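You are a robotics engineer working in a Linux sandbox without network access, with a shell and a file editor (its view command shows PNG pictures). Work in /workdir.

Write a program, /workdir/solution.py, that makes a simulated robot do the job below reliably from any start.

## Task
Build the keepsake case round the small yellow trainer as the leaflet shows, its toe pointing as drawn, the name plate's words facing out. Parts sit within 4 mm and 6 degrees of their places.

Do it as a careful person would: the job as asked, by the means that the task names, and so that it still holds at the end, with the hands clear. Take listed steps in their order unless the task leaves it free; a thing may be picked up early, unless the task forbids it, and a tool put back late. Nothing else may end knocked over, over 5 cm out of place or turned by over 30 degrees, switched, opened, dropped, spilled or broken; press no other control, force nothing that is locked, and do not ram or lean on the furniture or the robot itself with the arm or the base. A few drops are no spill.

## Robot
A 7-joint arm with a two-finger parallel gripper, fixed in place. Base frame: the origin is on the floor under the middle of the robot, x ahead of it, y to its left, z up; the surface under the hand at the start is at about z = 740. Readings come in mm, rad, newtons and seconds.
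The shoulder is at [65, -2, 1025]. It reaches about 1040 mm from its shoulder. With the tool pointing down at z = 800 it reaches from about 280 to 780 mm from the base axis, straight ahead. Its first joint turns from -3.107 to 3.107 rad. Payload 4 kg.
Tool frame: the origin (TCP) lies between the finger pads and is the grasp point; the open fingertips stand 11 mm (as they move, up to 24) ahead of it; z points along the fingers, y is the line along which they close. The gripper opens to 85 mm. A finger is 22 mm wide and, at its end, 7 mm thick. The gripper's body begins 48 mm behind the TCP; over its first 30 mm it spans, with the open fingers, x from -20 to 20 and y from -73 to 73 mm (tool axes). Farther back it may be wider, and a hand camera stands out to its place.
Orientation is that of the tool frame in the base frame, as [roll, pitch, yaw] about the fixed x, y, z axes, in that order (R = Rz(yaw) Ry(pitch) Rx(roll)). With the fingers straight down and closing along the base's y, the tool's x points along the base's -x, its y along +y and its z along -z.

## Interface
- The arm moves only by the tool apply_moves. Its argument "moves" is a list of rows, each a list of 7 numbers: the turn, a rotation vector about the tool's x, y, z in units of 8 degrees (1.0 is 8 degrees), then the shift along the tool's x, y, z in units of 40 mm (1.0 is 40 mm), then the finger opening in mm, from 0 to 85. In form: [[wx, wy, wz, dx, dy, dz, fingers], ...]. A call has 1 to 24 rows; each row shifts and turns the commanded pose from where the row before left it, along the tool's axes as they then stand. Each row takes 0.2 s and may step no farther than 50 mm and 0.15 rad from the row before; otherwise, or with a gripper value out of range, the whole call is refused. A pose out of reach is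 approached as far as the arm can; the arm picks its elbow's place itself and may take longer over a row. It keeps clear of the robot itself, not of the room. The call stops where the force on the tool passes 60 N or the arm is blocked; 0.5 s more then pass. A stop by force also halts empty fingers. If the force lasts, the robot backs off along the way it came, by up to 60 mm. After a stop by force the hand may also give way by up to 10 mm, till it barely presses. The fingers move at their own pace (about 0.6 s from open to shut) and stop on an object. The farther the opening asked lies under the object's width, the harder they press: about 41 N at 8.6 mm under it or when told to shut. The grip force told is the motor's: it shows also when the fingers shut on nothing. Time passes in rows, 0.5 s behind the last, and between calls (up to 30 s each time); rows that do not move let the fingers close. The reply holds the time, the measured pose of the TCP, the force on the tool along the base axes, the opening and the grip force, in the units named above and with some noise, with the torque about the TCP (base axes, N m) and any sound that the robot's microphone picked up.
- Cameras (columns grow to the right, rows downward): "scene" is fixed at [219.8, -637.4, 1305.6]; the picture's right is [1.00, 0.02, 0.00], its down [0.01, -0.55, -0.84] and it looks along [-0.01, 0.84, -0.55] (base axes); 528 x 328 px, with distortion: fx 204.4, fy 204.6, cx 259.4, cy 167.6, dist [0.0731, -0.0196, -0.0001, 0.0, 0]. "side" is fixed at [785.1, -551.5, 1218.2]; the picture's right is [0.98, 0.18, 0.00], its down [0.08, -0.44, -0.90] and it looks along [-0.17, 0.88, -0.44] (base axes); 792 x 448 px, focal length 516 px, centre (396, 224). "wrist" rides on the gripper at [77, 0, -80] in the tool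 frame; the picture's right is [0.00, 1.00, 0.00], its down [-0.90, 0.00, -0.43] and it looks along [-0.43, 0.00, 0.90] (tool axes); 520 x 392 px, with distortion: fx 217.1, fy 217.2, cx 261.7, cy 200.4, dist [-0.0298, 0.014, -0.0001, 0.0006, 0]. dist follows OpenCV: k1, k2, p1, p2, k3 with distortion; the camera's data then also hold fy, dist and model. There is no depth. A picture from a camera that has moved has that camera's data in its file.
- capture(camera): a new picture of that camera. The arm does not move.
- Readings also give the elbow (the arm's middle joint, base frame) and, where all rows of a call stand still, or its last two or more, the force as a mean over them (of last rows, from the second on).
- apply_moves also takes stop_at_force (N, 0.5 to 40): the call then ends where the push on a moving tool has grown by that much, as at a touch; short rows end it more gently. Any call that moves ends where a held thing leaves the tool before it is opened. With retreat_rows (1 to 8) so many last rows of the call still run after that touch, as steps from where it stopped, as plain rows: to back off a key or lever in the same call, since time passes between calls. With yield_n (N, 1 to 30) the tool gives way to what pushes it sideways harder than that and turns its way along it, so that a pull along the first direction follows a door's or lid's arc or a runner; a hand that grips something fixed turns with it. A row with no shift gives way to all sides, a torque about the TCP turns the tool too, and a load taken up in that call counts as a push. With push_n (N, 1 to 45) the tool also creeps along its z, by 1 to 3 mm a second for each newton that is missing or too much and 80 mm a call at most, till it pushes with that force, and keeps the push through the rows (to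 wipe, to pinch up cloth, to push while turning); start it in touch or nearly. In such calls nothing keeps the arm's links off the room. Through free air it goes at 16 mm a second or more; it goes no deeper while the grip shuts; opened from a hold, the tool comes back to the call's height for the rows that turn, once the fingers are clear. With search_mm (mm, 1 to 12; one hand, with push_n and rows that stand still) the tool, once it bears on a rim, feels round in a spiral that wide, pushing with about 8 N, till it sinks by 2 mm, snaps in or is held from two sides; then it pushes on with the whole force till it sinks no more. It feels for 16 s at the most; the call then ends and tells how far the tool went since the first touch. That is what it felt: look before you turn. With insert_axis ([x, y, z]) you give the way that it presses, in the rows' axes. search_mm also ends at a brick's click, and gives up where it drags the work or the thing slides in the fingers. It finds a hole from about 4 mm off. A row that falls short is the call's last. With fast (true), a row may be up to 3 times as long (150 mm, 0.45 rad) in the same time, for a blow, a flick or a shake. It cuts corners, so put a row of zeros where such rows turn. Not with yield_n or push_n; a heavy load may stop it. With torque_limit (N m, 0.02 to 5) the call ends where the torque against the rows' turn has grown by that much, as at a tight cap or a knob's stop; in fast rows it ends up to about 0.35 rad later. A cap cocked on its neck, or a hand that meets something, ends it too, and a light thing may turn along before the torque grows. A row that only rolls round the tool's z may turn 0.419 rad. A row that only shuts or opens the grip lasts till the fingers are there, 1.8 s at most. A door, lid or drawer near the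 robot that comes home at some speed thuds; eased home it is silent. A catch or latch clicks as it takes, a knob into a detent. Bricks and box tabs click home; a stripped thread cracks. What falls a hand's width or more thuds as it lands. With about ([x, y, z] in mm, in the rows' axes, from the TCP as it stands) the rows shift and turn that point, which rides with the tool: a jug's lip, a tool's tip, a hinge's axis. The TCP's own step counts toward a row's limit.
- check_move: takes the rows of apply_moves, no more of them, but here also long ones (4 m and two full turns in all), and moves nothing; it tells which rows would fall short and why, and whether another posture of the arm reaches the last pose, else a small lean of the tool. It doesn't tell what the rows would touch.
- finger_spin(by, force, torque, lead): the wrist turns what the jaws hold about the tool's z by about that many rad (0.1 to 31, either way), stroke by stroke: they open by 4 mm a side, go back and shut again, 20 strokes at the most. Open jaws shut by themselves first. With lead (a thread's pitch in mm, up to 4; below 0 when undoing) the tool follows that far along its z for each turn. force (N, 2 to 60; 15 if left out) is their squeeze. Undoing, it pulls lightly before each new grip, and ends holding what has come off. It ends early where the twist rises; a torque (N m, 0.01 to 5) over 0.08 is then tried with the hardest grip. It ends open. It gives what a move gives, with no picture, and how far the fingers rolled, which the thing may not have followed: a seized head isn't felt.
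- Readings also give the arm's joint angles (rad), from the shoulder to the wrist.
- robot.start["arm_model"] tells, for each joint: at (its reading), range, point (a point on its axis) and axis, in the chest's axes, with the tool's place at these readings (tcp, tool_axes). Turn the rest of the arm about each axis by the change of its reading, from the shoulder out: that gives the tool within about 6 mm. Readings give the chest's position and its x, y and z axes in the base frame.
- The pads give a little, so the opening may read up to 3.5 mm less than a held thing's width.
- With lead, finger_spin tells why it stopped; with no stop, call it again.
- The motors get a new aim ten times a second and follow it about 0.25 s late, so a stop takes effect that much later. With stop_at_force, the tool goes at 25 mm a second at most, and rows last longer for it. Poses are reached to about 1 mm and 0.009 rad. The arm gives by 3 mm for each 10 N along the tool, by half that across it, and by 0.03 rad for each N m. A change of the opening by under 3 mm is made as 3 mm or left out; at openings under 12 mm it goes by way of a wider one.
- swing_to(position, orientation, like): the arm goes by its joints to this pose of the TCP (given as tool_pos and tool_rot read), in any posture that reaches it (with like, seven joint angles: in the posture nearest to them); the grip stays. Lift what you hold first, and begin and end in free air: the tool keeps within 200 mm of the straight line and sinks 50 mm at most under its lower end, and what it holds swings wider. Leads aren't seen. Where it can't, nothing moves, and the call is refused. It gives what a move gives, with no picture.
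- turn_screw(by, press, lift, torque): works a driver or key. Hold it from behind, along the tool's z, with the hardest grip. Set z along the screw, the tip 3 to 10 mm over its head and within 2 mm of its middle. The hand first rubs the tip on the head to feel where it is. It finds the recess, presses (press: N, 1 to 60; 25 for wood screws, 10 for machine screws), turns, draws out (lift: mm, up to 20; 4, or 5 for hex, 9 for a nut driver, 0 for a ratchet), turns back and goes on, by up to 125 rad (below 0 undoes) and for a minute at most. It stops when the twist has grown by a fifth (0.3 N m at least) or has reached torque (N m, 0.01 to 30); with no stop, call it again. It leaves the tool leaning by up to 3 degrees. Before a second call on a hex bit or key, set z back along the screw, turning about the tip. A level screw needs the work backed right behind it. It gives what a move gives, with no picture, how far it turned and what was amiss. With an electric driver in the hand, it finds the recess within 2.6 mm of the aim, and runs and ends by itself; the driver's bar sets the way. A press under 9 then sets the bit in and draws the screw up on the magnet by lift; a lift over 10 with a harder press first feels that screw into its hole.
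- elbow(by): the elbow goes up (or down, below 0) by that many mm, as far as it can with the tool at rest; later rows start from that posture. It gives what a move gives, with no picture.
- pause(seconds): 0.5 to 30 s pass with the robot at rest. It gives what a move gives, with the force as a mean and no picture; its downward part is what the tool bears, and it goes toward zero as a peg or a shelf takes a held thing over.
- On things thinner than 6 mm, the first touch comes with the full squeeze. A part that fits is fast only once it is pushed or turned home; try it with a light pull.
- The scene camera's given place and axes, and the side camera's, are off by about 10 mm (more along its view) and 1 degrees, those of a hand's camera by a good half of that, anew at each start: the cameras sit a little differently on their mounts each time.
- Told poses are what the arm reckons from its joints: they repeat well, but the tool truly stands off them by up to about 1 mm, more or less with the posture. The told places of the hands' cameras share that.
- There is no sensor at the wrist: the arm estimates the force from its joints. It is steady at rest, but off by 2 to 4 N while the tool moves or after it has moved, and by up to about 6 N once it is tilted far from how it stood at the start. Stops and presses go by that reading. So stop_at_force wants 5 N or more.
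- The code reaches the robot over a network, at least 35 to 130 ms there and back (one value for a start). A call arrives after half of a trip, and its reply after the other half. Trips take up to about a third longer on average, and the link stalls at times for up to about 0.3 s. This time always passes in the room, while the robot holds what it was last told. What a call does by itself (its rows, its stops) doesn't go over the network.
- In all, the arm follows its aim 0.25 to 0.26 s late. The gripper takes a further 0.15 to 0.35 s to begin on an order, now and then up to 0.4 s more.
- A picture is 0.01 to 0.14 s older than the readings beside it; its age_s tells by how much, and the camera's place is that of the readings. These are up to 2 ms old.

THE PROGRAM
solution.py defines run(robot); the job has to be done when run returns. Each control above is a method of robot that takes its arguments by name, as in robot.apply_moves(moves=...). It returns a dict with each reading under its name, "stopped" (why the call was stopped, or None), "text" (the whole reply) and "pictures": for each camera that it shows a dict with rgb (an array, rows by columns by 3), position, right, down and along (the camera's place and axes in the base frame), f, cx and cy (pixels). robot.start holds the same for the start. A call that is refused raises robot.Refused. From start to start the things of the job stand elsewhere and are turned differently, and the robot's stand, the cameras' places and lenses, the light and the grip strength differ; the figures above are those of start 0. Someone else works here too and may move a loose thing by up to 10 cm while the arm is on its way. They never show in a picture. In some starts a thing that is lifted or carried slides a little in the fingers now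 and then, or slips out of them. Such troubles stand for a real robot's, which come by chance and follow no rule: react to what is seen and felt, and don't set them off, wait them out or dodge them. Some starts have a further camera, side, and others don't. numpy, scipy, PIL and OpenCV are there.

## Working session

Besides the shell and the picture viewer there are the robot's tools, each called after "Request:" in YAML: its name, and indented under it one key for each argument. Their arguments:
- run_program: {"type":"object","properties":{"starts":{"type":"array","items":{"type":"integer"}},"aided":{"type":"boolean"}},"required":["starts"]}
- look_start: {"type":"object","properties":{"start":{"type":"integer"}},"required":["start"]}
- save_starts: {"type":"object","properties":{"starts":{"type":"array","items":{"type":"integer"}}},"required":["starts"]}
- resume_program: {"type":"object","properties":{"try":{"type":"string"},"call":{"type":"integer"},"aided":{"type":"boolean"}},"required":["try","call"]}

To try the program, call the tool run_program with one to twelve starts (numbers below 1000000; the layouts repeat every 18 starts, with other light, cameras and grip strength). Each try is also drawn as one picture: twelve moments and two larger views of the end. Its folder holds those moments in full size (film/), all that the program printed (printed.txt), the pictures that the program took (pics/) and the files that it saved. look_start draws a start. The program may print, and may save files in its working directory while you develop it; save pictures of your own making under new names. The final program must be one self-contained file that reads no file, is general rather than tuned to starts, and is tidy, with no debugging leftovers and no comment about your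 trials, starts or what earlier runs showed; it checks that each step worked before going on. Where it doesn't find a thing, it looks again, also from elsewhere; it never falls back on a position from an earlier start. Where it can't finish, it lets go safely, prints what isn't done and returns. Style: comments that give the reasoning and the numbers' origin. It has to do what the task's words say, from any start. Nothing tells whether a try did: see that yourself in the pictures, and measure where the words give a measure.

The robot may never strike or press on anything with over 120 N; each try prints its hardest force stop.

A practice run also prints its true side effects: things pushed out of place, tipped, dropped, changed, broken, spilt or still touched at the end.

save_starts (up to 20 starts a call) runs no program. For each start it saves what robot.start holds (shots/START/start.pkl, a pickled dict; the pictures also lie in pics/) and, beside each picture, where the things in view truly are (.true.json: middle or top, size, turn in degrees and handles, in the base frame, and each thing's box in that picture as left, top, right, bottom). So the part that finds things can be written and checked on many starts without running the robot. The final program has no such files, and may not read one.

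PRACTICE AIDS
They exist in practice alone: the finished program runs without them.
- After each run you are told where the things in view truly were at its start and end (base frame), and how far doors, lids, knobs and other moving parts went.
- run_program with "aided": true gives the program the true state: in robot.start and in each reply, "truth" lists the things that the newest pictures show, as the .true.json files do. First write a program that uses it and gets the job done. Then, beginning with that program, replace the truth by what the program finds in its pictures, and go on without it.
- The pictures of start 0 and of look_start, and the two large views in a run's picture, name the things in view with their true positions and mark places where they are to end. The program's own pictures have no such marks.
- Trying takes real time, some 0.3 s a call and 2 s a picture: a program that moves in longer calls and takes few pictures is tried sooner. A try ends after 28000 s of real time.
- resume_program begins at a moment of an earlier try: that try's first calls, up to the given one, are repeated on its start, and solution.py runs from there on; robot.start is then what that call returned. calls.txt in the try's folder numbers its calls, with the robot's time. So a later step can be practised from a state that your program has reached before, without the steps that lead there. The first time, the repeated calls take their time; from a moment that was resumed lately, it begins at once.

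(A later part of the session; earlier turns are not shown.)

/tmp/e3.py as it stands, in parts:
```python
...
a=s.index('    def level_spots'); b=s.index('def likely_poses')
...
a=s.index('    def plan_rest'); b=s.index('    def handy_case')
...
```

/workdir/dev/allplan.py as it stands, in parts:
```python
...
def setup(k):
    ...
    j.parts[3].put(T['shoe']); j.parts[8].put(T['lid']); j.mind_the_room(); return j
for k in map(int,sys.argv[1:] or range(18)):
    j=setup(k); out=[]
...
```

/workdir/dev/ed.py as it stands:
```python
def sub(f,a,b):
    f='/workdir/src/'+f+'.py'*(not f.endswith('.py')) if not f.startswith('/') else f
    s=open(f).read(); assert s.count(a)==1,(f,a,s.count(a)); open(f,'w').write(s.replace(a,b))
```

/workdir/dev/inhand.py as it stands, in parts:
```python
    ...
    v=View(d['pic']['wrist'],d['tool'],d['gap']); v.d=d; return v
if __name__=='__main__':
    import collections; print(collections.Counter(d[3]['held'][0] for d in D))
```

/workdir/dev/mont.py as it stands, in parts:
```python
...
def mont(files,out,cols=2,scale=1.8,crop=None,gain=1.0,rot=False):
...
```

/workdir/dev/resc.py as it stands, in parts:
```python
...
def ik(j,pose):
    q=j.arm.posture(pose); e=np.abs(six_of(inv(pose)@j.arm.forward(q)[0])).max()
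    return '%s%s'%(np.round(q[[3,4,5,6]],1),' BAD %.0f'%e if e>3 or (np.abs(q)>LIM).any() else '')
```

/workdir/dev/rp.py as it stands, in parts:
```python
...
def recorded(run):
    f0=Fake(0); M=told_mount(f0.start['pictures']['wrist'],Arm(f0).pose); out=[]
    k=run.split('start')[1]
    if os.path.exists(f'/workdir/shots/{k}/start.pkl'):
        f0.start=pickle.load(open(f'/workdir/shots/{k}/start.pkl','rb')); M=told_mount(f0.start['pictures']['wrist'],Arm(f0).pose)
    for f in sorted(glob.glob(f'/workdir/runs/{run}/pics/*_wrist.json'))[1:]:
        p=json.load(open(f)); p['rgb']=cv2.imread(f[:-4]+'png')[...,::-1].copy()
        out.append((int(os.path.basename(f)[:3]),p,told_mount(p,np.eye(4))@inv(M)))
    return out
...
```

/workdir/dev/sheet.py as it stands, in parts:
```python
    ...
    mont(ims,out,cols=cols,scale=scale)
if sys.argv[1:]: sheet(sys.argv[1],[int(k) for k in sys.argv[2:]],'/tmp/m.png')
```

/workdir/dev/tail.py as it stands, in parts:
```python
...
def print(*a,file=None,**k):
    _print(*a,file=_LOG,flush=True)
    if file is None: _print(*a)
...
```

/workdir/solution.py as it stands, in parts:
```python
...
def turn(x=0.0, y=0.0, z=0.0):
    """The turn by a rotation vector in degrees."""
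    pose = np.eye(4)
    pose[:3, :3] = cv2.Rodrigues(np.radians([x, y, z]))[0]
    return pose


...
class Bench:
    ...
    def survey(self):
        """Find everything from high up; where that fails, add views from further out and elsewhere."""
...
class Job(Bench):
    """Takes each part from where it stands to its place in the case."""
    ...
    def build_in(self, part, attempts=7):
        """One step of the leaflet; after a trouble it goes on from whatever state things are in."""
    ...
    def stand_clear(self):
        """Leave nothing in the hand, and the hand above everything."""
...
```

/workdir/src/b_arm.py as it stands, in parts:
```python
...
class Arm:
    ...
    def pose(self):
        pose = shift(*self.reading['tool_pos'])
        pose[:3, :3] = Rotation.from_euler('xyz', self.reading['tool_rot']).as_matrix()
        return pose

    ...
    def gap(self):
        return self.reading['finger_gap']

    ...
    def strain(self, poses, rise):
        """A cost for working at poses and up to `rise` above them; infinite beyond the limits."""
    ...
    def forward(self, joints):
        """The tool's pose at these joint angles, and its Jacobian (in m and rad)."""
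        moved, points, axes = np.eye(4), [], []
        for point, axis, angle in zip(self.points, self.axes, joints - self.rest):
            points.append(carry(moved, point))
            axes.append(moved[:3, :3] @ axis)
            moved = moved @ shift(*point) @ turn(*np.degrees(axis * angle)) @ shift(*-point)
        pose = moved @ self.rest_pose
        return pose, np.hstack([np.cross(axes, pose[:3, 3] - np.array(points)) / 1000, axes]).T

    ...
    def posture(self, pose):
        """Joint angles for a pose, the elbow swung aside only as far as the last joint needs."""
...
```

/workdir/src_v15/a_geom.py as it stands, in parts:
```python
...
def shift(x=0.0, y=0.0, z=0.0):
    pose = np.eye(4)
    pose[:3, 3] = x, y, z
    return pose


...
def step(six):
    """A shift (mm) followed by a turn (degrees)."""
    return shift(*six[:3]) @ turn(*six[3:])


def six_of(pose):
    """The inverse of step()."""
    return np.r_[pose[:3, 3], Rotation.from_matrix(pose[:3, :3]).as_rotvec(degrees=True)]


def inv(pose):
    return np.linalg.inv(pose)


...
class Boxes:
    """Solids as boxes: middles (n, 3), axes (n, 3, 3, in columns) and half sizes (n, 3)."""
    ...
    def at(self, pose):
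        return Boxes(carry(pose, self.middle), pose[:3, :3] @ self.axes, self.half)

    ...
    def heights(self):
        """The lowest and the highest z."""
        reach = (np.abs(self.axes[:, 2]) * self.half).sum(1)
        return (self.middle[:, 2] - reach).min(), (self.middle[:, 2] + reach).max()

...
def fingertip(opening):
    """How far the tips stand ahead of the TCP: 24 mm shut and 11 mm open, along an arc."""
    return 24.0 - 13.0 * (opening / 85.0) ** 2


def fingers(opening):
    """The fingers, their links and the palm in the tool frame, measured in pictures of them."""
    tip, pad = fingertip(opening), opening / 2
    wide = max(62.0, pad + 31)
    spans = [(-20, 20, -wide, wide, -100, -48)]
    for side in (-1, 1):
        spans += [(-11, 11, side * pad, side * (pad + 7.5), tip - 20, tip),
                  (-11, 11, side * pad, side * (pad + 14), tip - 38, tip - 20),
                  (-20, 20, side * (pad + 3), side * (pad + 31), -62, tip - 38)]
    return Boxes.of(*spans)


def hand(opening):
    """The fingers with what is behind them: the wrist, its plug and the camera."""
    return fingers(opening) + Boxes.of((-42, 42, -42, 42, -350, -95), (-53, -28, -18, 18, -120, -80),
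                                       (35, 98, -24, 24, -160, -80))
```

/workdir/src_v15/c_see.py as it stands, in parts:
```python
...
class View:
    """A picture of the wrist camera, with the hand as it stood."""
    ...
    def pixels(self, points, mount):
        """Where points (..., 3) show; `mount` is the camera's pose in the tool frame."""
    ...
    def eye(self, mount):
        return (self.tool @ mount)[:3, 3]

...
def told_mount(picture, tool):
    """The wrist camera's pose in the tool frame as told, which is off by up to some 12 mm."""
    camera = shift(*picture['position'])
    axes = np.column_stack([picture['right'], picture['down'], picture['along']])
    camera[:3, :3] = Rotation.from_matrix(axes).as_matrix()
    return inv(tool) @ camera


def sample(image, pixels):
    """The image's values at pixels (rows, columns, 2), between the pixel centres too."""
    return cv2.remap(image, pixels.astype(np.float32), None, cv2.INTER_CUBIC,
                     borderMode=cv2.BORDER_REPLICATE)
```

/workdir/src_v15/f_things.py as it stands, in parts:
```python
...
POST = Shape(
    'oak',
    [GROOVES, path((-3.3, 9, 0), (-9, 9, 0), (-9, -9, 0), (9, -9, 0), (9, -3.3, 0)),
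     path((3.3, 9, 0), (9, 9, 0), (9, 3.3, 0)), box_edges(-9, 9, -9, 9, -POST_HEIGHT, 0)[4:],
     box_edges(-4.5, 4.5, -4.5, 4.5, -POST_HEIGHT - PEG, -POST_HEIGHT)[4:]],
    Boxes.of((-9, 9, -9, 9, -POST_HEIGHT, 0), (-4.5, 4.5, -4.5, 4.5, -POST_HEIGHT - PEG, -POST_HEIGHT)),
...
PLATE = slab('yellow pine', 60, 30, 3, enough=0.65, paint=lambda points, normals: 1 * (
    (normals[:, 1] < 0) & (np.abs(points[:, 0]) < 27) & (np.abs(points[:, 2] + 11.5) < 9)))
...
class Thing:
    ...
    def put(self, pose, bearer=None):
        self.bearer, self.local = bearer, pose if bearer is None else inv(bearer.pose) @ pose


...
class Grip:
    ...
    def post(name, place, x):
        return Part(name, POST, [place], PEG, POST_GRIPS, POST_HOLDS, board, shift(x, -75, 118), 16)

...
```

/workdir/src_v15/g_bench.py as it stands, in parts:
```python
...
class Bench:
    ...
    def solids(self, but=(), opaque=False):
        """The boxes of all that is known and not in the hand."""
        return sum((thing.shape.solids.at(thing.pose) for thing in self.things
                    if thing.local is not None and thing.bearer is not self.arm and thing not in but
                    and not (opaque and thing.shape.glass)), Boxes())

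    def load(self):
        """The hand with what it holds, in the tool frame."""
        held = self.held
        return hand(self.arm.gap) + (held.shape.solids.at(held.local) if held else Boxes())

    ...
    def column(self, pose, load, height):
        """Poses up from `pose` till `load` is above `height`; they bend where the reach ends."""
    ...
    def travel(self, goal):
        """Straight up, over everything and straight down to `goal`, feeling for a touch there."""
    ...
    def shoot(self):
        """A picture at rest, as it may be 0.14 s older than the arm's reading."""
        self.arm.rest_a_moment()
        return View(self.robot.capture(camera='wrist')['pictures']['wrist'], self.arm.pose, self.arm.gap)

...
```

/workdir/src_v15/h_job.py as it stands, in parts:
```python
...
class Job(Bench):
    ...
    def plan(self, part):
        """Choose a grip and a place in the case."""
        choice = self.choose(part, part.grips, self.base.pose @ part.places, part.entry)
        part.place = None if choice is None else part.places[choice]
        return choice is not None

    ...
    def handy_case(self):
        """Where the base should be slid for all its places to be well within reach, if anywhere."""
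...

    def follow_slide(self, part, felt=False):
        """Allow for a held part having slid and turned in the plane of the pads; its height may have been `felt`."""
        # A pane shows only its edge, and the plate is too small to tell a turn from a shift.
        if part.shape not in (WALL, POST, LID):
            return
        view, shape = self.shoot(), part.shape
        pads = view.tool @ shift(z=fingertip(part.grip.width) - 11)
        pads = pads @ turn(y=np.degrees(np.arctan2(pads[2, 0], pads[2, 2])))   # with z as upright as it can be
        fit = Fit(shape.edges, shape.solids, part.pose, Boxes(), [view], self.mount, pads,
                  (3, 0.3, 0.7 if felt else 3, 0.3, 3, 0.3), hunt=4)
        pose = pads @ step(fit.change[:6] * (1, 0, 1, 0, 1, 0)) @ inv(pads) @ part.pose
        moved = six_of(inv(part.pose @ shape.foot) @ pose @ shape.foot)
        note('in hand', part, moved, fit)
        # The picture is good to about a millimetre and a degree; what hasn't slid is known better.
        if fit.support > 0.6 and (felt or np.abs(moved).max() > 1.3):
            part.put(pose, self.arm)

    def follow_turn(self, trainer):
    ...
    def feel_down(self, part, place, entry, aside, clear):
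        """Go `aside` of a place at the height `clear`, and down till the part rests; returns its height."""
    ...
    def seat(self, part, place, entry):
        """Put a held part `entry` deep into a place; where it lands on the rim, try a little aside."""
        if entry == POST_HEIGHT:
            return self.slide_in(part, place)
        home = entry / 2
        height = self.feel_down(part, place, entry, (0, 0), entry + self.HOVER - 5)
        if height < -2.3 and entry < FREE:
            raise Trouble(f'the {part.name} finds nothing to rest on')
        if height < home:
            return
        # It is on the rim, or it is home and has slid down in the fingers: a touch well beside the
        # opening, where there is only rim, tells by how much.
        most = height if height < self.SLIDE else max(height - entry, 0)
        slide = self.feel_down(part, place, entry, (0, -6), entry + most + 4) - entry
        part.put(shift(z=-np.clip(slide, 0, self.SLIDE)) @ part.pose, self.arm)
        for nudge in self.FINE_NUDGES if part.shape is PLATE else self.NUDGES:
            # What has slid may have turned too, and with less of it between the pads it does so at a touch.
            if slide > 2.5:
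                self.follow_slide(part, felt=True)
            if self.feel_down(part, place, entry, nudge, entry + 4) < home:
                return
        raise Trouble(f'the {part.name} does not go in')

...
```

```bash
cd /workdir && cat > dev/routes.py <<'E'
import sys; _a=sys.argv; sys.argv=['x','-']
src=open('/workdir/dev/allplan.py').read().split('for k in map')[0]; exec(src); sys.argv=_a
def routes(k):
    j=setup(k); a=j.arm; a.reading=dict(a.reading,stopped=None); log=[]
    def go(p,q=None):
        a.aim=p; a.reading.update(tool_pos=p[:3,3],tool_rot=Rotation.from_matrix(p[:3,:3]).as_euler('xyz')); a.reading['joint angles']=a.posture(p) if q is None else q
    def line(*ps,**kw):
        for p in ps:
            s=a.aim
            for t in np.linspace(0,1,5): log.append(s@step(t*six_of(inv(s)@p)))
            go(p)
    def swing(p,q):
        n[0]+=1
        for t in np.linspace(a.reading['joint angles'],q,25): log.append(a.forward(t)[0])
        go(p,q)
    a.line=line; a.swing=swing; out={}
    for p in j.parts:
        if p is j.parts[1]:
            g=j.handy_case()
            if g is not None: j.base.put(j.base.pose@step(six_of(inv(j.base.pose)@g)*0.92))
        if j.plan(p):
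            go(p.pose@p.grip.pose); a.reading['finger_gap']=p.grip.width; p.taken_from=p.pose,p.bearer; p.put(p.pose,a); log.clear(); n=[0]
            j.travel(shift(z=p.entry+18)@j.base.pose@p.place@inv(p.local))
            out[p.name]=(np.array([(t@p.local@p.shape.middle)[:3,3] for t in log]),n[0],max(p.shape.solids.at(t@p.local).heights[0] for t in log))
        p.put(j.base.pose@p.places[0],j.base)
    return j,out
def ortho(k,s=0.45):
    p=pickle.load(open(f'/workdir/shots/{k}/start.pkl','rb'))['pictures']['scene']; v=View(p,np.eye(4),80); m=told_mount(p,np.eye(4))
    u,w=np.meshgrid(np.arange(500),np.arange(500)); P=np.dstack([1000-w/s,900-u/s,0*u+740])
    return sample(p['rgb'][...,::-1].copy(),v.pixels(P,m)), lambda q: np.c_[(900-q[:,1])*s,(1000-q[:,0])*s].round().astype(np.int32)
if __name__=='__main__':
  ims=[]
  for k in map(int,sys.argv[1:] or range(18)):
    j,out=routes(k); im,px=ortho(k)
    for (name,(P,n,z)),c in zip(out.items(),[(0,0,0),(0,0,255),(0,128,255),(0,255,255),(255,255,0),(255,128,0),(255,0,0),(255,0,255),(255,255,255)]): cv2.polylines(im,[px(P)],False,c,1)
    cv2.putText(im,str(k),(5,25),0,.8,(0,255,255),2); ims.append(im)
    print(k,*['%d/%.0f'%(n,z-740) for P,n,z in out.values()],flush=True)
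  mont(ims,'/tmp/m.png',cols=4,scale=1)
E
time python3 dev/routes.py 0 1 2 3 4 5 6 7 8 9 10 13 2>&1 | tail -20
```

```text
0 1/162 1/163 1/176 1/162 1/168 1/176 1/163 1/162 1/162
1 1/162 1/168 1/162 1/166 1/162 1/162 1/162 1/162 3/222
2 1/162 1/165 1/162 1/168 1/162 1/162 1/162 1/162 1/162
3 1/162 1/162 1/170 1/162 1/165 1/168 1/162 1/162 1/165
4 1/162 1/164 1/162 1/168 1/163 1/162 1/163 1/162 1/168
5 1/172 1/162 1/163 1/167 1/162 1/170 1/163 1/162 1/170
6 1/162 1/164 1/162 1/168 1/162 1/162 1/162 1/162 1/170
7 1/162 1/162 1/166 1/162 1/171 1/167 1/162 1/162 1/165
8 1/162 1/167 1/162 1/170 1/162 1/162 1/162 1/162 3/302
9 1/162 1/164 1/170 1/162 1/170 1/169 1/162 1/162 1/173
10 1/162 1/167 1/167 1/162 1/171 1/171 1/162 1/162 1/171
13 1/162 1/162 1/162 1/162 1/162 1/165 1/168 1/162 1/168
real	0m35.929s
user	0m33.110s
sys	0m2.817s
```

View /tmp/m.png

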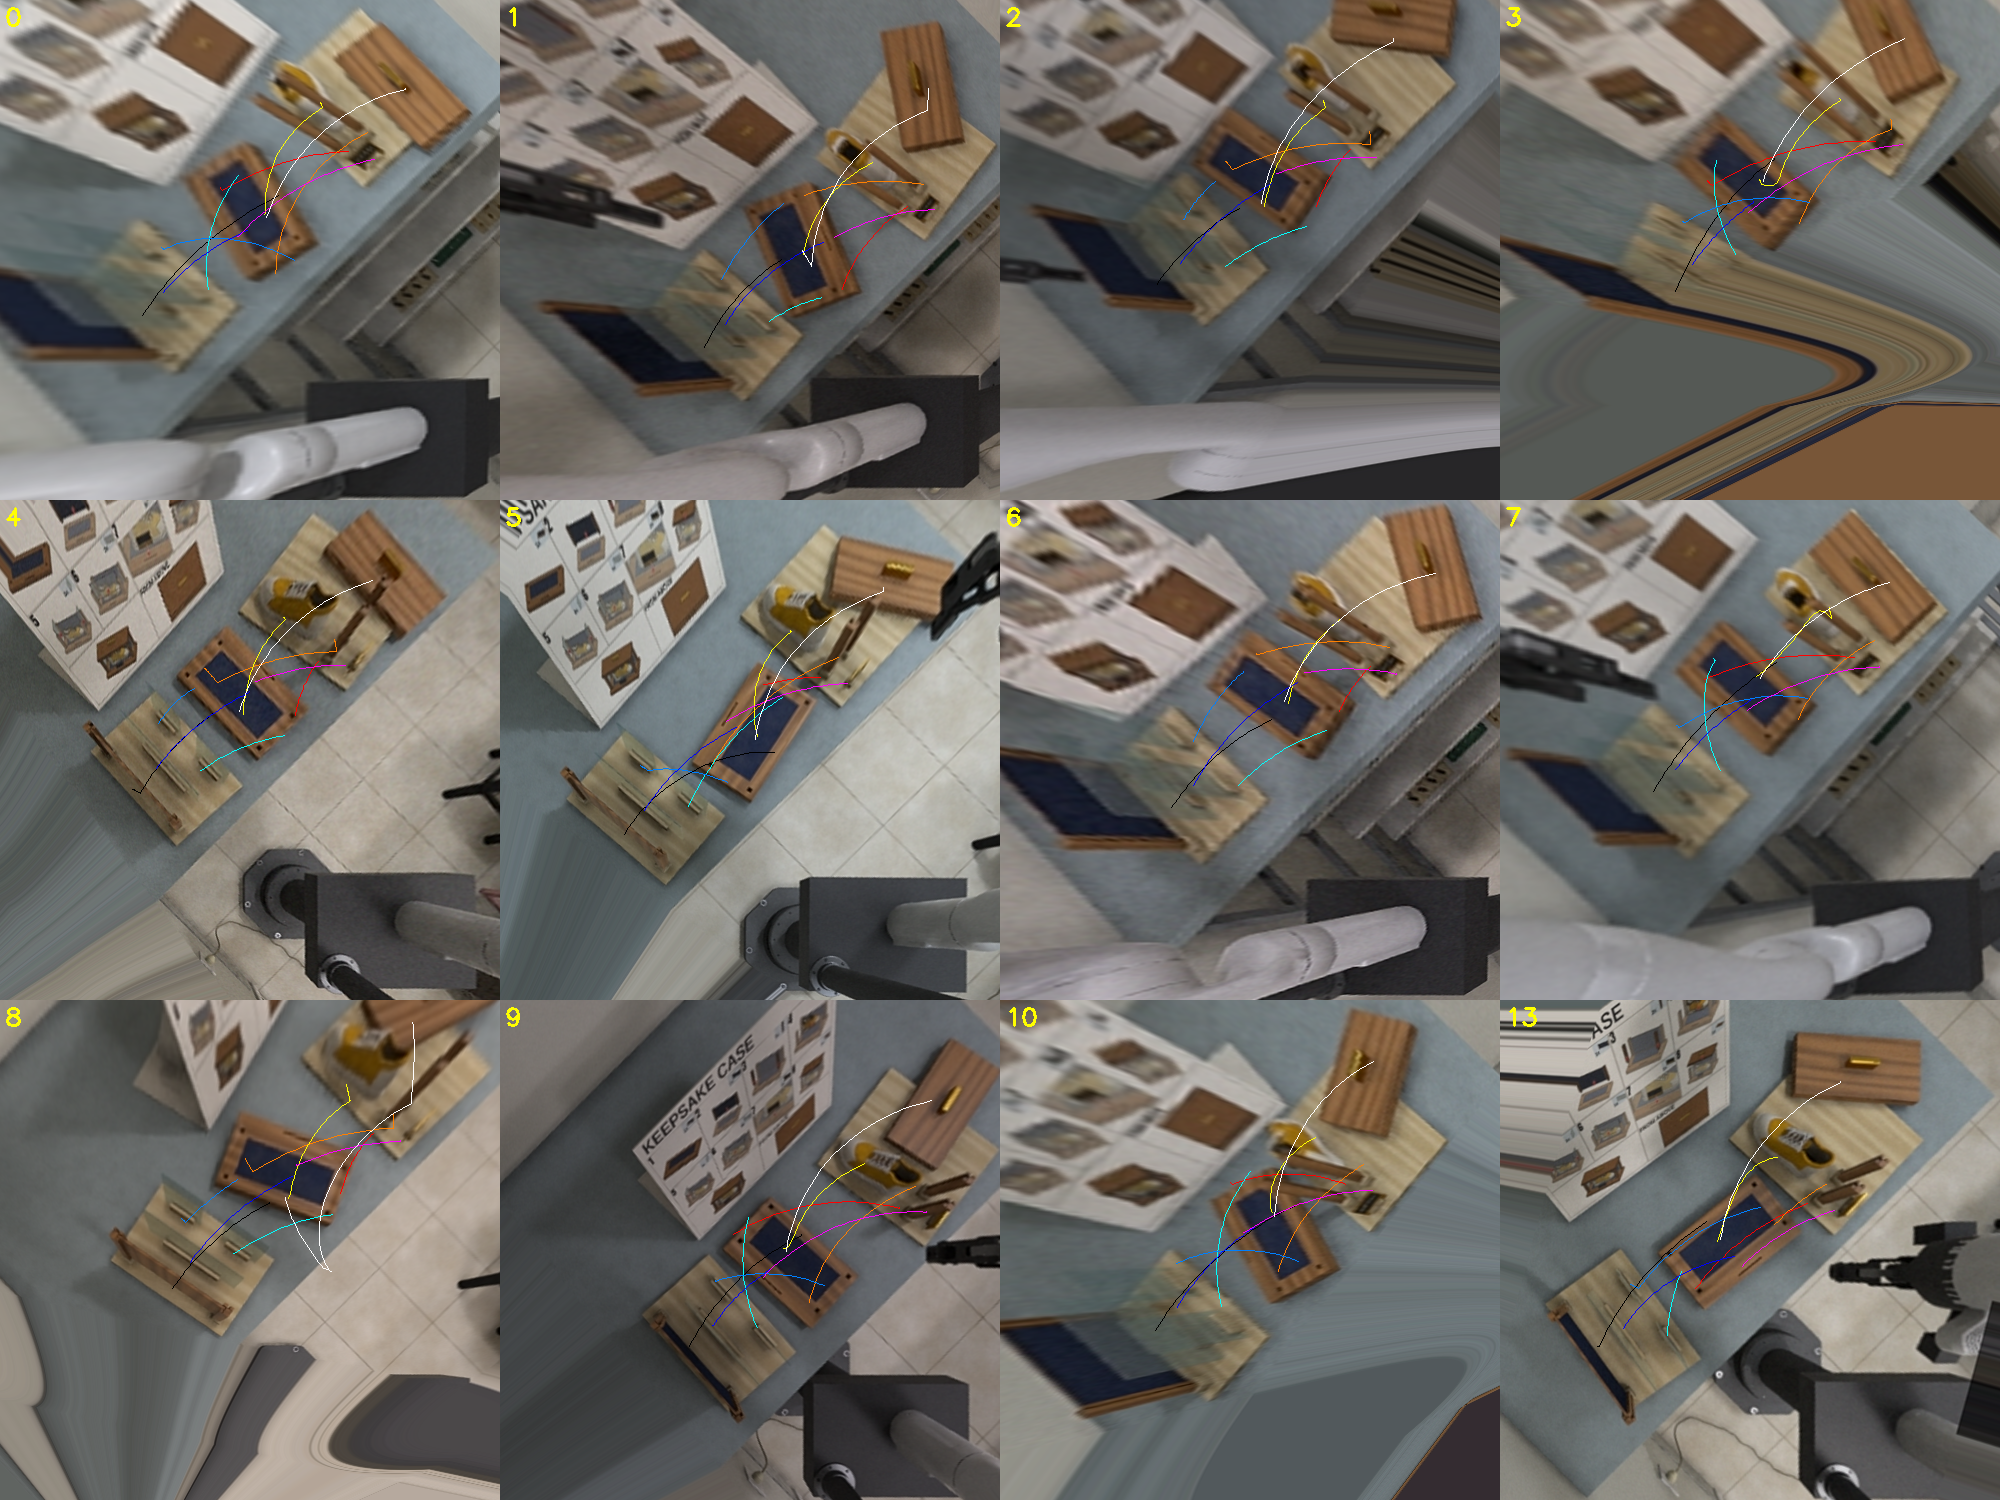

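```bash
cd /workdir && cat dev/tail.py; cat dev/mkx.sh; python3 - <<'E'
exec(open('/workdir/dev/ed.py').read())
sub('h_job','''    def follow_slide(self, part, felt=False):
''','''    def against_felt(self, post):
        """A view of a held post with the felt behind its foot: against oak, a socket's rim is taken for that."""
        arm, back = self.arm, self.arm.aim
        foot, eye = (post.pose @ POST.foot)[:3, 3], (back @ self.mount)[:3, 3]
        # A fifth of the way to the camera, the foot is 40 mm over the felt and the fingers are over the wall.
        goal = shift(*self.base.pose[:3, 3] - foot + (eye - foot) / 5) @ back
        if post.grip not in post.grips or arm.strain(goal, 0) == np.inf:
            return self.shoot()
        self.travel(goal)
        view = self.shoot()
        self.travel(shift(z=5) @ back)
        return view

    def follow_slide(self, part, felt=False):
''')
sub('h_job','''        view, shape = self.shoot(), part.shape
        pads = view.tool @ shift(z=fingertip(part.grip.width) - 11)
''','''        shape, view = part.shape, self.against_felt(part) if part.shape is POST else self.shoot()
        before, pads = view.tool @ part.local, view.tool @ shift(z=fingertip(part.grip.width) - 11)
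''')
sub('h_job','''shape.solids, part.pose, Boxes(), [view], self.mount, pads,''','''shape.solids, before, Boxes(), [view], self.mount, pads,''')
sub('h_job','''@ inv(pads) @ part.pose
        moved = six_of(inv(part.pose @ shape.foot) @ pose @ shape.foot)
''','''@ inv(pads) @ before
        moved = six_of(inv(before @ shape.foot) @ pose @ shape.foot)
''')
sub('h_job','''np.abs(moved).max() > 1.3):
            part.put(pose, self.arm)
''','''np.abs(moved).max() > 1.3):
            part.local = inv(view.tool) @ pose
''')
sub('h_job','''        for nudge in self.FINE_NUDGES if part.shape is PLATE else self.NUDGES:
''','''        # If it was home, the same way in is the best one.
        if height - slide < home and self.feel_down(part, place, entry, (0, 0), entry + 4) < home:
            return
        for nudge in self.FINE_NUDGES if part.shape is PLATE else self.NUDGES:
''')
E
cat > /tmp/reach.py <<'E'
import sys; sys.argv=['x','-']
exec(open('/workdir/dev/allplan.py').read().split('for k in map')[0])
for k in range(18):
    j=setup(k); out=[]; j.parts[0].put(j.base.pose@j.parts[0].places[0],j.base)
    g=j.handy_case()
    if g is not None: j.base.put(j.base.pose@step(six_of(inv(j.base.pose)@g)*0.92))
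    for p in j.parts[1:3]:
        j.plan(p)
        for P in (j.base.pose@p.place,p.pose):
            back=P@p.grip.pose; foot,eye=(P@POST.foot)[:3,3],(back@j.mount)[:3,3]
            goal=shift(*j.base.pose[:3,3]-foot+(eye-foot)/5)@back
            load=hand(18)+POST.solids.at(inv(p.grip.pose))
            out.append('%.1f gap %.0f lean %.0f%s|'%(j.arm.strain(goal,0),load.at(goal).gap(j.solids([p])),np.degrees(np.arcsin(back[2,0])),' BAD'*any('BAD' in ik(j,q) for q in j.column(goal,load,j.safe+10))))
        p.put(j.base.pose@p.place,j.base)
    print(k,*out)
E
python3 /tmp/reach.py
```

```text
# ---- development tail (never in the final program)
import pickle as _pk, time as _time
np.set_printoptions(precision=2, suppress=True, linewidth=220)
_D = dict(job=None, views=[], truth={}, seen={})
_NAMES = {'base':'oak case base','rack':'pane rack','board':'case lid board','leaflet':'leaflet','back wall':'case back wall','left post':'grooved post','right post':'grooved post','trainer':'small yellow trainer','left pane':'short pane','right pane':'short pane','long pane':'long pane','name plate':'name plate','lid':'oak case lid'}
_CENTRE = {'base':(0,-10.6,-9.5),'rack':(0,0,4.5),'board':(0,0,3.5),'leaflet':(0,96,132),'back wall':(0,0,-57.5),'left post':(0,0,-57.5),'right post':(0,0,-57.5),'trainer':(-.75,-.85,36.5),'left pane':(0,0,-50),'right pane':(0,0,-50),'long pane':(0,0,-50),'name plate':(0,0,-15),'lid':(0,0,-18)}
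_LOG=open('log.txt','w')
def _log(*a): print(*a,file=_LOG,flush=True)
def _err(thing, pose):
    L=[t for t in _D.get('last_truth') or [] if t['name']==_NAMES[thing.name]]
    if not L: return ''
    c=carry(pose,_CENTRE[thing.name]); t=min(L,key=lambda t:np.linalg.norm(c-t['centre']))
    e=(t['centre']-c)@pose[:3,:3]; per=90 if 'post' in thing.name or thing.name in('rack','board') else 180
    return ' TRUE-EST[%.1f %.1f %.1f yaw %.1f tilt %s]'%(*e,(t['yaw']-yaw_of(pose)+per/2)%per-per/2,t['tilt'])
def note(tag,*a):
    job=_D['job']; out=[]; thing=None
    for x in a:
        if isinstance(x,Thing): thing=x; out.append(x.name)
        elif isinstance(x,Fit): out.append('{sup %.2f/%.2f n%d d %s ±%s%s}'%(x.support,x.weakest,len(x.hits),np.round(x.change[:6],1),np.round(x.doubt[:6],1),_err(thing,x.pose) if thing and tag!='gripped' or thing and x is a[-1] else ''))
        elif isinstance(x,float): out.append('%.1f'%x)
        else: out.append(str(x))
    if thing is not None and tag in('in hand','gripped','hover'): out.append('believed'+_err(thing,thing.pose))
    if tag in('SLID','slipped'): _print(tag,out[0])
    _log('%6.1f v%d %s:'%(job.arm.reading.get('clock',0),len(_D['views'])-1,tag),*out)
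class _Spy:
    def __init__(s,r): s._r=r; s.start=r.start; s.Refused=r.Refused
    def __getattr__(s,n):
        f=getattr(s._r,n)
        def call(**k):
            r=f(**k)
            if r.get('stopped') or r.get('sound'): _log('   [%s] %.1f stopped=%s sound=%s F=%s gap=%s'%(n,r.get('clock',0),r.get('stopped'),r.get('sound'),r.get('wrist_force'),r.get('finger_gap')))
            if n=='capture':
                _D['last_truth']=r.get('truth'); _D['pic']=r['pictures']
                job=_D['job']; held=job.held
                _D['views'].append(dict(pic=r['pictures'],tool=job.arm.pose,gap=job.arm.gap,truth=r.get('truth'),mount=job.mount,held=held and (held.name,held.local),things={t.name:t.pose for t in job.things if t.local is not None},clock=job.arm.reading.get('clock')))
                for t in r.get('truth') or []:
                    L=_D['seen'].setdefault(t['name'],[])
                    if not any(np.linalg.norm(np.subtract(t['centre'],u['centre']))<3 for u in L):
                        if len(L)>=(2 if t['name'] in('grooved post','short pane') else 1) and not(held and _NAMES[held.name]==t['name']): _log('   TRUTH NEW',t['name'],t['centre'],t['yaw'],t['tilt'],'was',L[-1]['centre'],L[-1]['yaw'])
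                        L.append(t)
            return r
        return call
import builtins; _print=builtins.print
def print(*a,file=None,**k):
    _print(*a,file=_LOG,flush=True)
    if file is None: _print(*a)
_init=Bench.__init__
def _init2(self,robot): _D['job']=self; _init(self,robot)
Bench.__init__=_init2
_run=run
def run(robot):
    t=_time.process_time()
    try: _run(_Spy(robot))
    finally:
        print('cpu %.0f'%(_time.process_time()-t)); _pk.dump(_D['views'],open('views.pkl','wb'))
#!/bin/bash
cd /workdir; (cat src/[a-z]_*.py dev/tail.py dev/drop.py dev/exp_rec.py; echo "KINDS=$1"; echo "UP=${2:-0.2}") > solution.py; python3 -m py_compile solution.py && wc -l solution.py
0 0.0 gap 32 lean 0| 0.3 gap 37 lean 0| 0.0 gap 32 lean 0| 0.0 gap 33 lean 0|
1 0.0 gap 31 lean 0| 0.2 gap 37 lean 0| 0.3 gap 22 lean 0| 0.2 gap 37 lean 0|
2 0.1 gap 32 lean 0| 0.3 gap 37 lean 0| 0.4 gap 21 lean -10| 0.2 gap 34 lean -10|
3 0.2 gap 27 lean 10| 0.1 gap 35 lean 10| 0.1 gap 32 lean 0| 0.1 gap 27 lean 0|
4 0.1 gap 32 lean 0| 0.2 gap 37 lean 0| 0.4 gap 21 lean -10| 0.2 gap 34 lean -10|
5 0.4 gap 32 lean 0| 0.3 gap 27 lean 0| 0.2 gap 31 lean 0| 0.0 gap 37 lean 0|
6 0.1 gap 31 lean 0| 0.2 gap 37 lean 0| 0.4 gap 21 lean -10| 0.2 gap 34 lean -10|
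7 0.1 gap 31 lean 10| 0.3 gap 39 lean 10| 0.1 gap 31 lean 0| 0.0 gap 22 lean 0|
8 0.1 gap 32 lean 0| 0.2 gap 37 lean 0| 0.9 gap 22 lean 0| 0.2 gap 37 lean 0|
9 0.2 gap 22 lean 0| 0.1 gap 32 lean 0| 0.0 gap 31 lean 0| 0.1 gap 32 lean 0|
10 0.0 gap 31 lean 0| 0.3 gap 37 lean 0| 0.0 gap 31 lean 0| 0.1 gap 34 lean 0|
11 0.0 gap 32 lean 0| 0.3 gap 37 lean 0| 0.3 gap 22 lean 0| 0.3 gap 37 lean 0|
12 0.0 gap 31 lean 0| 0.3 gap 37 lean 0| 0.3 gap 21 lean 0| 0.3 gap 37 lean 0|
13 0.3 gap 32 lean 0| 0.3 gap 28 lean 0| 0.0 gap 22 lean 0| 0.3 gap 28 lean 0|
14 0.0 gap 31 lean 0| 0.2 gap 37 lean 0| 0.3 gap 22 lean 0| 0.2 gap 37 lean 0|
15 0.1 gap 32 lean 0| 0.3 gap 37 lean 0| 0.1 gap 32 lean 0| 0.0 gap 23 lean 0|
16 0.2 gap 32 lean 0| 0.4 gap 37 lean 0| 0.1 gap 22 lean 0| 0.2 gap 19 lean 0|
17 0.0 gap 32 lean 0| 0.3 gap 37 lean 0| 0.0 gap 32 lean 0| 0.0 gap 31 lean 0|
```

```bash
cd /workdir && cat > dev/exp_slide2.py <<'E'

_pick=Job.pick; _once=set(); _r=None
def _pick2(self,part,views):
    g=part.grip
    if part.name not in _once and part.shape is POST:
        _once.add(part.name)
        dz=_r.uniform(8,18); dx=_r.uniform(-1.5,1.5); a=_r.choice([-1,1])*_r.uniform(1.5,4)
        if _r.uniform()<.3: dx=a=0
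        print('PERTURB',part.name,round(dx,1),round(dz,1),round(a,1))
        h=copy.copy(g); P=shift(z=dz)@g.pose@shift(dx,0,12)@turn(y=a)@shift(z=-12)@inv(g.pose); h.taking=P@g.taking
        part.grip=h; _pick(self,part,views); part.grip=g
    else: _pick(self,part,views)
Job.pick=_pick2
def _run(robot):
    global _r
    job=Job(robot); job.survey(); _r=np.random.default_rng(int(abs(robot.start['tool_pos'][0]*1000)))
    for part in job.parts[:3]:
        try: job.build_in(part); print('IN',part.name)
        except Stuck as t: print('STUCK',part.name,t); break
    job.stand_clear()
E
cat src/[a-z]_*.py dev/tail.py dev/exp_slide2.py > solution.py && python3 -m py_compile solution.py
```

```text
(no output)
```

Request:
run_program:
  starts: [139,2,5,51,6,9]
  aided: true

```text
start 139: the program ran to its end; ended at 851 s after 335 calls; force stops 0; side effects: none; picture: runs/047_start139/film.png
truly, at the start (base frame, mm): oak case base middle [461.0, 404.0, 750.0], turned -51.0 degrees; case back wall middle [231.0, 684.0, 809.0], turned 36.0 degrees; grooved post middle [548.0, 217.0, 809.0], turned -43.0 degrees; grooved post middle [592.0, 176.0, 809.0], turned -43.0 degrees; small yellow trainer middle [659.0, 291.0, 785.0], turned 47.0 degrees; short pane middle [255.0, 531.0, 799.0], turned 36.0 degrees; short pane middle [368.0, 613.0, 799.0], turned 36.0 degrees; long pane middle [271.0, 629.0, 799.0], turned 36.0 degrees; name plate middle [534.0, 158.0, 764.0], turned -43.0 degrees; oak case lid middle [819.0, 144.0, 764.0], turned -94.0 degrees; case lid board middle [676.0, 201.0, 752.0], turned -43.0 degrees
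truly, at the end (base frame, mm): oak case base middle [461.0, 404.0, 750.0], turned -51.0 degrees; case back wall middle [508.0, 442.0, 804.0], turned -51.0 degrees; grooved post middle [359.0, 467.0, 804.0], turned -51.0 degrees; grooved post middle [501.0, 292.0, 804.0], turned 39.0 degrees; small yellow trainer middle [659.0, 291.0, 785.0], turned 47.0 degrees; short pane middle [255.0, 531.0, 799.0], turned 36.0 degrees; short pane middle [368.0, 613.0, 799.0], turned 36.0 degrees; long pane middle [271.0, 629.0, 799.0], turned 36.0 degrees; name plate middle [534.0, 158.0, 764.0], turned -43.0 degrees; oak case lid middle [819.0, 144.0, 764.0], turned -94.0 degrees; pane rack middle [272.0, 627.0, 753.0], turned -54.0 degrees; case lid board middle [676.0, 201.0, 752.0], turned -43.0 degrees; leaflet middle [706.0, 627.0, 873.0], turned -54.0 degrees
IN back wall
PERTURB left post 0.3 11.1 3.8
IN left post
PERTURB right post 0 9.9 0
slipped right post
Trouble with the right post: the right post slipped out of the fingers.
slipped right post
Trouble with the right post: the right post slipped out of the fingers.
slipped right post
Trouble with the right post: the right post slipped out of the fingers.
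slipped right post
Trouble with the right post: the right post slipped out of the fingers.
IN right post
cpu 169

start 2: the program ran to its end; ended at 1217 s after 406 calls; force stops 0; side effects: none; picture: runs/047_start2/film.png
truly, at the start (base frame, mm): oak case base middle [589.0, 336.0, 750.0], turned 56.0 degrees; case back wall middle [369.0, 552.0, 809.0], turned 41.0 degrees; grooved post middle [669.0, 122.0, 809.0], turned -46.0 degrees; grooved post middle [710.0, 78.0, 809.0], turned -46.0 degrees; small yellow trainer middle [784.0, 189.0, 785.0], turned 44.0 degrees; short pane middle [405.0, 402.0, 799.0], turned 41.0 degrees; short pane middle [512.0, 493.0, 799.0], turned 41.0 degrees; long pane middle [413.0, 501.0, 799.0], turned 41.0 degrees; name plate middle [651.0, 64.0, 764.0], turned -46.0 degrees; oak case lid middle [915.0, 26.0, 767.0], turned 82.0 degrees; pane rack middle [414.0, 499.0, 753.0], turned -49.0 degrees
truly, at the end (base frame, mm): oak case base middle [557.0, 315.0, 750.0], turned 64.0 degrees; case back wall middle [502.0, 341.0, 804.0], turned 64.0 degrees; grooved post middle [543.0, 196.0, 804.0], turned 64.0 degrees; grooved post middle [515.0, 255.0, 818.0], turned 114.0 degrees; small yellow trainer middle [784.0, 189.0, 785.0], turned 44.0 degrees; short pane middle [405.0, 402.0, 799.0], turned 41.0 degrees; short pane middle [512.0, 493.0, 799.0], turned 41.0 degrees; long pane middle [413.0, 501.0, 799.0], turned 41.0 degrees; name plate middle [651.0, 64.0, 764.0], turned -46.0 degrees; oak case lid middle [915.0, 26.0, 767.0], turned 82.0 degrees; pane rack middle [414.0, 499.0, 753.0], turned -49.0 degrees; leaflet middle [766.0, 529.0, 873.0], turned -45.0 degrees; case lid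 board middle [795.0, 97.0, 752.0], turned -46.0 degrees
IN back wall
PERTURB left post 0 11.4 0
IN left post
PERTURB right post -1.3 14.8 3.5
slipped right post
Trouble with the right post: the right post slipped out of the fingers.
Trouble with the right post: the fingers stand 29.9 mm apart at the right post (stopped in row 7: the force on the tool changed by as much as was asked; the commanded pose now lies on the row's line, as far along as the tool got).
Trouble with the right post: the fingers stand 29.9 mm apart at the right post (stopped in row 7: the force on the tool changed by as much as was asked; the commanded pose now lies on the row's line, as far along as the tool got).
Trouble with the right post: the fingers stand 29.9 mm apart at the right post (stopped in row 7: the force on the tool changed by as much as was asked; the commanded pose now lies on the row's line, as far along as the tool got).
Trouble with the right post: the fingers stand 29.9 mm apart at the right post (stopped in row 7: the force on the tool changed by as much as was asked; the commanded pose now lies on the row's line, as far along as the tool got).
Trouble with the right post: the fingers stand 29.9 mm apart at the right post (stopped in row 7: the force on the tool changed by as much as was asked; the commanded pose now lies on the row's line, as far along as the tool got).
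slipped right post
Trouble with the right post: the right post slipped out of the fingers.
STUCK right post the right post could not be put in
cpu 311

start 5: the program ran to its end; ended at 294 s after 131 calls; force stops 0; side effects: none; picture: runs/047_start5/film.png
truly, at the start (base frame, mm): oak case base middle [474.0, 343.0, 750.0], turned 147.0 degrees; case back wall middle [258.0, 625.0, 809.0], turned 50.0 degrees; grooved post middle [608.0, 188.0, 809.0], turned -42.0 degrees; grooved post middle [652.0, 148.0, 809.0], turned -42.0 degrees; small yellow trainer middle [718.0, 263.0, 785.0], turned 48.0 degrees; short pane middle [318.0, 482.0, 799.0], turned 50.0 degrees; short pane middle [408.0, 589.0, 799.0], turned 50.0 degrees; long pane middle [310.0, 581.0, 799.0], turned 50.0 degrees; name plate middle [594.0, 129.0, 764.0], turned -42.0 degrees; oak case lid middle [806.0, 49.0, 767.0], turned -100.0 degrees; case lid board middle [736.0, 173.0, 752.0], turned -42.0 degrees
truly, at the end (base frame, mm): oak case base middle [474.0, 343.0, 750.0], turned 147.0 degrees; case back wall middle [442.0, 293.0, 804.0], turned 147.0 degrees; grooved post middle [591.0, 315.0, 804.0], turned 147.0 degrees; grooved post middle [401.0, 438.0, 804.0], turned -123.0 degrees; small yellow trainer middle [718.0, 263.0, 785.0], turned 48.0 degrees; short pane middle [318.0, 482.0, 799.0], turned 50.0 degrees; short pane middle [408.0, 589.0, 799.0], turned 50.0 degrees; long pane middle [310.0, 581.0, 799.0], turned 50.0 degrees; name plate middle [594.0, 129.0, 764.0], turned -42.0 degrees; oak case lid middle [806.0, 49.0, 767.0], turned -100.0 degrees; pane rack middle [311.0, 580.0, 753.0], turned -40.0 degrees; case lid board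 middle [736.0, 173.0, 752.0], turned -42.0 degrees; leaflet middle [707.0, 617.0, 873.0], turned -41.0 degrees
IN back wall
PERTURB left post 0 9.1 0
IN left post
PERTURB right post -0.1 11.3 3.7
IN right post
cpu 33

start 51: the program ran to its end; ended at 263 s after 123 calls; force stops 0; side effects: none; picture: runs/047_start51/film.png
truly, at the start (base frame, mm): oak case base middle [413.0, 326.0, 750.0], turned -114.0 degrees; case back wall middle [165.0, 571.0, 809.0], turned 51.0 degrees; grooved post middle [481.0, 155.0, 809.0], turned -45.0 degrees; grooved post middle [524.0, 113.0, 809.0], turned -45.0 degrees; small yellow trainer middle [595.0, 225.0, 785.0], turned 45.0 degrees; short pane middle [229.0, 430.0, 799.0], turned 51.0 degrees; short pane middle [317.0, 539.0, 799.0], turned 51.0 degrees; long pane middle [218.0, 528.0, 799.0], turned 51.0 degrees; name plate middle [465.0, 97.0, 764.0], turned -45.0 degrees; oak case lid middle [690.0, 57.0, 767.0], turned -120.0 degrees; case lid board middle [609.0, 134.0, 752.0], turned -45.0 degrees
truly, at the end (base frame, mm): oak case base middle [414.0, 327.0, 750.0], turned -114.0 degrees; case back wall middle [469.0, 302.0, 804.0], turned -114.0 degrees; grooved post middle [424.0, 446.0, 804.0], turned -114.0 degrees; grooved post middle [332.0, 240.0, 804.0], turned -24.0 degrees; small yellow trainer middle [595.0, 225.0, 785.0], turned 45.0 degrees; short pane middle [229.0, 430.0, 799.0], turned 51.0 degrees; short pane middle [317.0, 539.0, 799.0], turned 51.0 degrees; long pane middle [218.0, 528.0, 799.0], turned 51.0 degrees; name plate middle [465.0, 97.0, 764.0], turned -45.0 degrees; oak case lid middle [690.0, 57.0, 767.0], turned -120.0 degrees; pane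 rack middle [220.0, 527.0, 753.0], turned -39.0 degrees; leaflet middle [639.0, 537.0, 873.0], turned -37.0 degrees; case lid board middle [609.0, 134.0, 752.0], turned -45.0 degrees
IN back wall
PERTURB left post 0 14.9 0
IN left post
PERTURB right post 0 12.2 0
IN right post
cpu 33

start 6: the program ran to its end; ended at 276 s after 126 calls; force stops 0; side effects: none; picture: runs/047_start6/film.png
truly, at the start (base frame, mm): oak case base middle [563.0, 262.0, 750.0], turned 55.0 degrees; case back wall middle [317.0, 520.0, 809.0], turned 45.0 degrees; grooved post middle [632.0, 79.0, 809.0], turned -45.0 degrees; grooved post middle [674.0, 37.0, 809.0], turned -45.0 degrees; small yellow trainer middle [745.0, 149.0, 785.0], turned 45.0 degrees; short pane middle [367.0, 373.0, 799.0], turned 45.0 degrees; short pane middle [465.0, 473.0, 799.0], turned 45.0 degrees; long pane middle [366.0, 472.0, 799.0], turned 45.0 degrees; name plate middle [615.0, 20.0, 764.0], turned -45.0 degrees; oak case lid middle [837.0, -66.0, 765.0], turned 18.0 degrees
truly, at the end (base frame, mm): oak case base middle [563.0, 262.0, 750.0], turned 55.0 degrees; case back wall middle [514.0, 297.0, 804.0], turned 55.0 degrees; grooved post middle [530.0, 147.0, 804.0], turned 55.0 degrees; grooved post middle [661.0, 331.0, 804.0], turned 145.0 degrees; small yellow trainer middle [745.0, 149.0, 785.0], turned 45.0 degrees; short pane middle [367.0, 373.0, 799.0], turned 45.0 degrees; short pane middle [465.0, 473.0, 799.0], turned 45.0 degrees; long pane middle [366.0, 472.0, 799.0], turned 45.0 degrees; name plate middle [615.0, 20.0, 764.0], turned -45.0 degrees; oak case lid middle [837.0, -66.0, 765.0], turned 18.0 degrees; pane rack middle [367.0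, 471.0, 753.0], turned -45.0 degrees; leaflet middle [715.0, 533.0, 873.0], turned -49.0 degrees; case lid board middle [759.0, 58.0, 752.0], turned -45.0 degrees
IN back wall
PERTURB left post 0 8.6 0
IN left post
PERTURB right post 0 15.2 0
IN right post
cpu 33

start 9: the program ran to its end; ended at 547 s after 249 calls; force stops 0; side effects: none; picture: runs/047_start9/film.png
truly, at the start (base frame, mm): oak case base middle [434.0, 272.0, 750.0], turned -132.0 degrees; case back wall middle [231.0, 480.0, 809.0], turned 42.0 degrees; grooved post middle [539.0, 14.0, 809.0], turned -38.0 degrees; grooved post middle [586.0, -22.0, 809.0], turned -38.0 degrees; small yellow trainer middle [643.0, 98.0, 785.0], turned 52.0 degrees; short pane middle [271.0, 331.0, 799.0], turned 42.0 degrees; short pane middle [375.0, 424.0, 799.0], turned 42.0 degrees; long pane middle [276.0, 430.0, 799.0], turned 42.0 degrees; name plate middle [530.0, -46.0, 764.0], turned -38.0 degrees; oak case lid middle [777.0, -58.0, 767.0], turned -33.0 degrees; case lid board middle [668.0, 10.0, 752.0], turned -38.0 degrees; leaflet middle [701.0, 394.0, 873.0], turned -44.0 degrees
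truly, at the end (base frame, mm): oak case base middle [431.0, 267.0, 750.0], turned -131.0 degrees; case back wall middle [477.0, 228.0, 804.0], turned -131.0 degrees; grooved post middle [476.0, 379.0, 804.0], turned -131.0 degrees; grooved post middle [327.0, 208.0, 804.0], turned -42.0 degrees; small yellow trainer middle [643.0, 98.0, 785.0], turned 52.0 degrees; short pane middle [271.0, 331.0, 799.0], turned 42.0 degrees; short pane middle [375.0, 424.0, 799.0], turned 42.0 degrees; long pane middle [276.0, 430.0, 799.0], turned 42.0 degrees; name plate middle [530.0, -46.0, 764.0], turned -38.0 degrees; oak case lid middle [777.0, -58.0, 767.0], turned -33.0 degrees; pane rack middle [277.0, 428.0, 753.0], turned -48.0 degrees; leaflet middle [701.0, 394.0, 873.0], turned -44.0 degrees; case lid board middle [668.0, 10.0, 752.0], turned -38.0 degrees
IN back wall
PERTURB left post 0 15.2 0
IN left post
PERTURB right post 1.2 15.7 -3.0
Trouble with the right post: the right post does not go in.
IN right post
cpu 35
```

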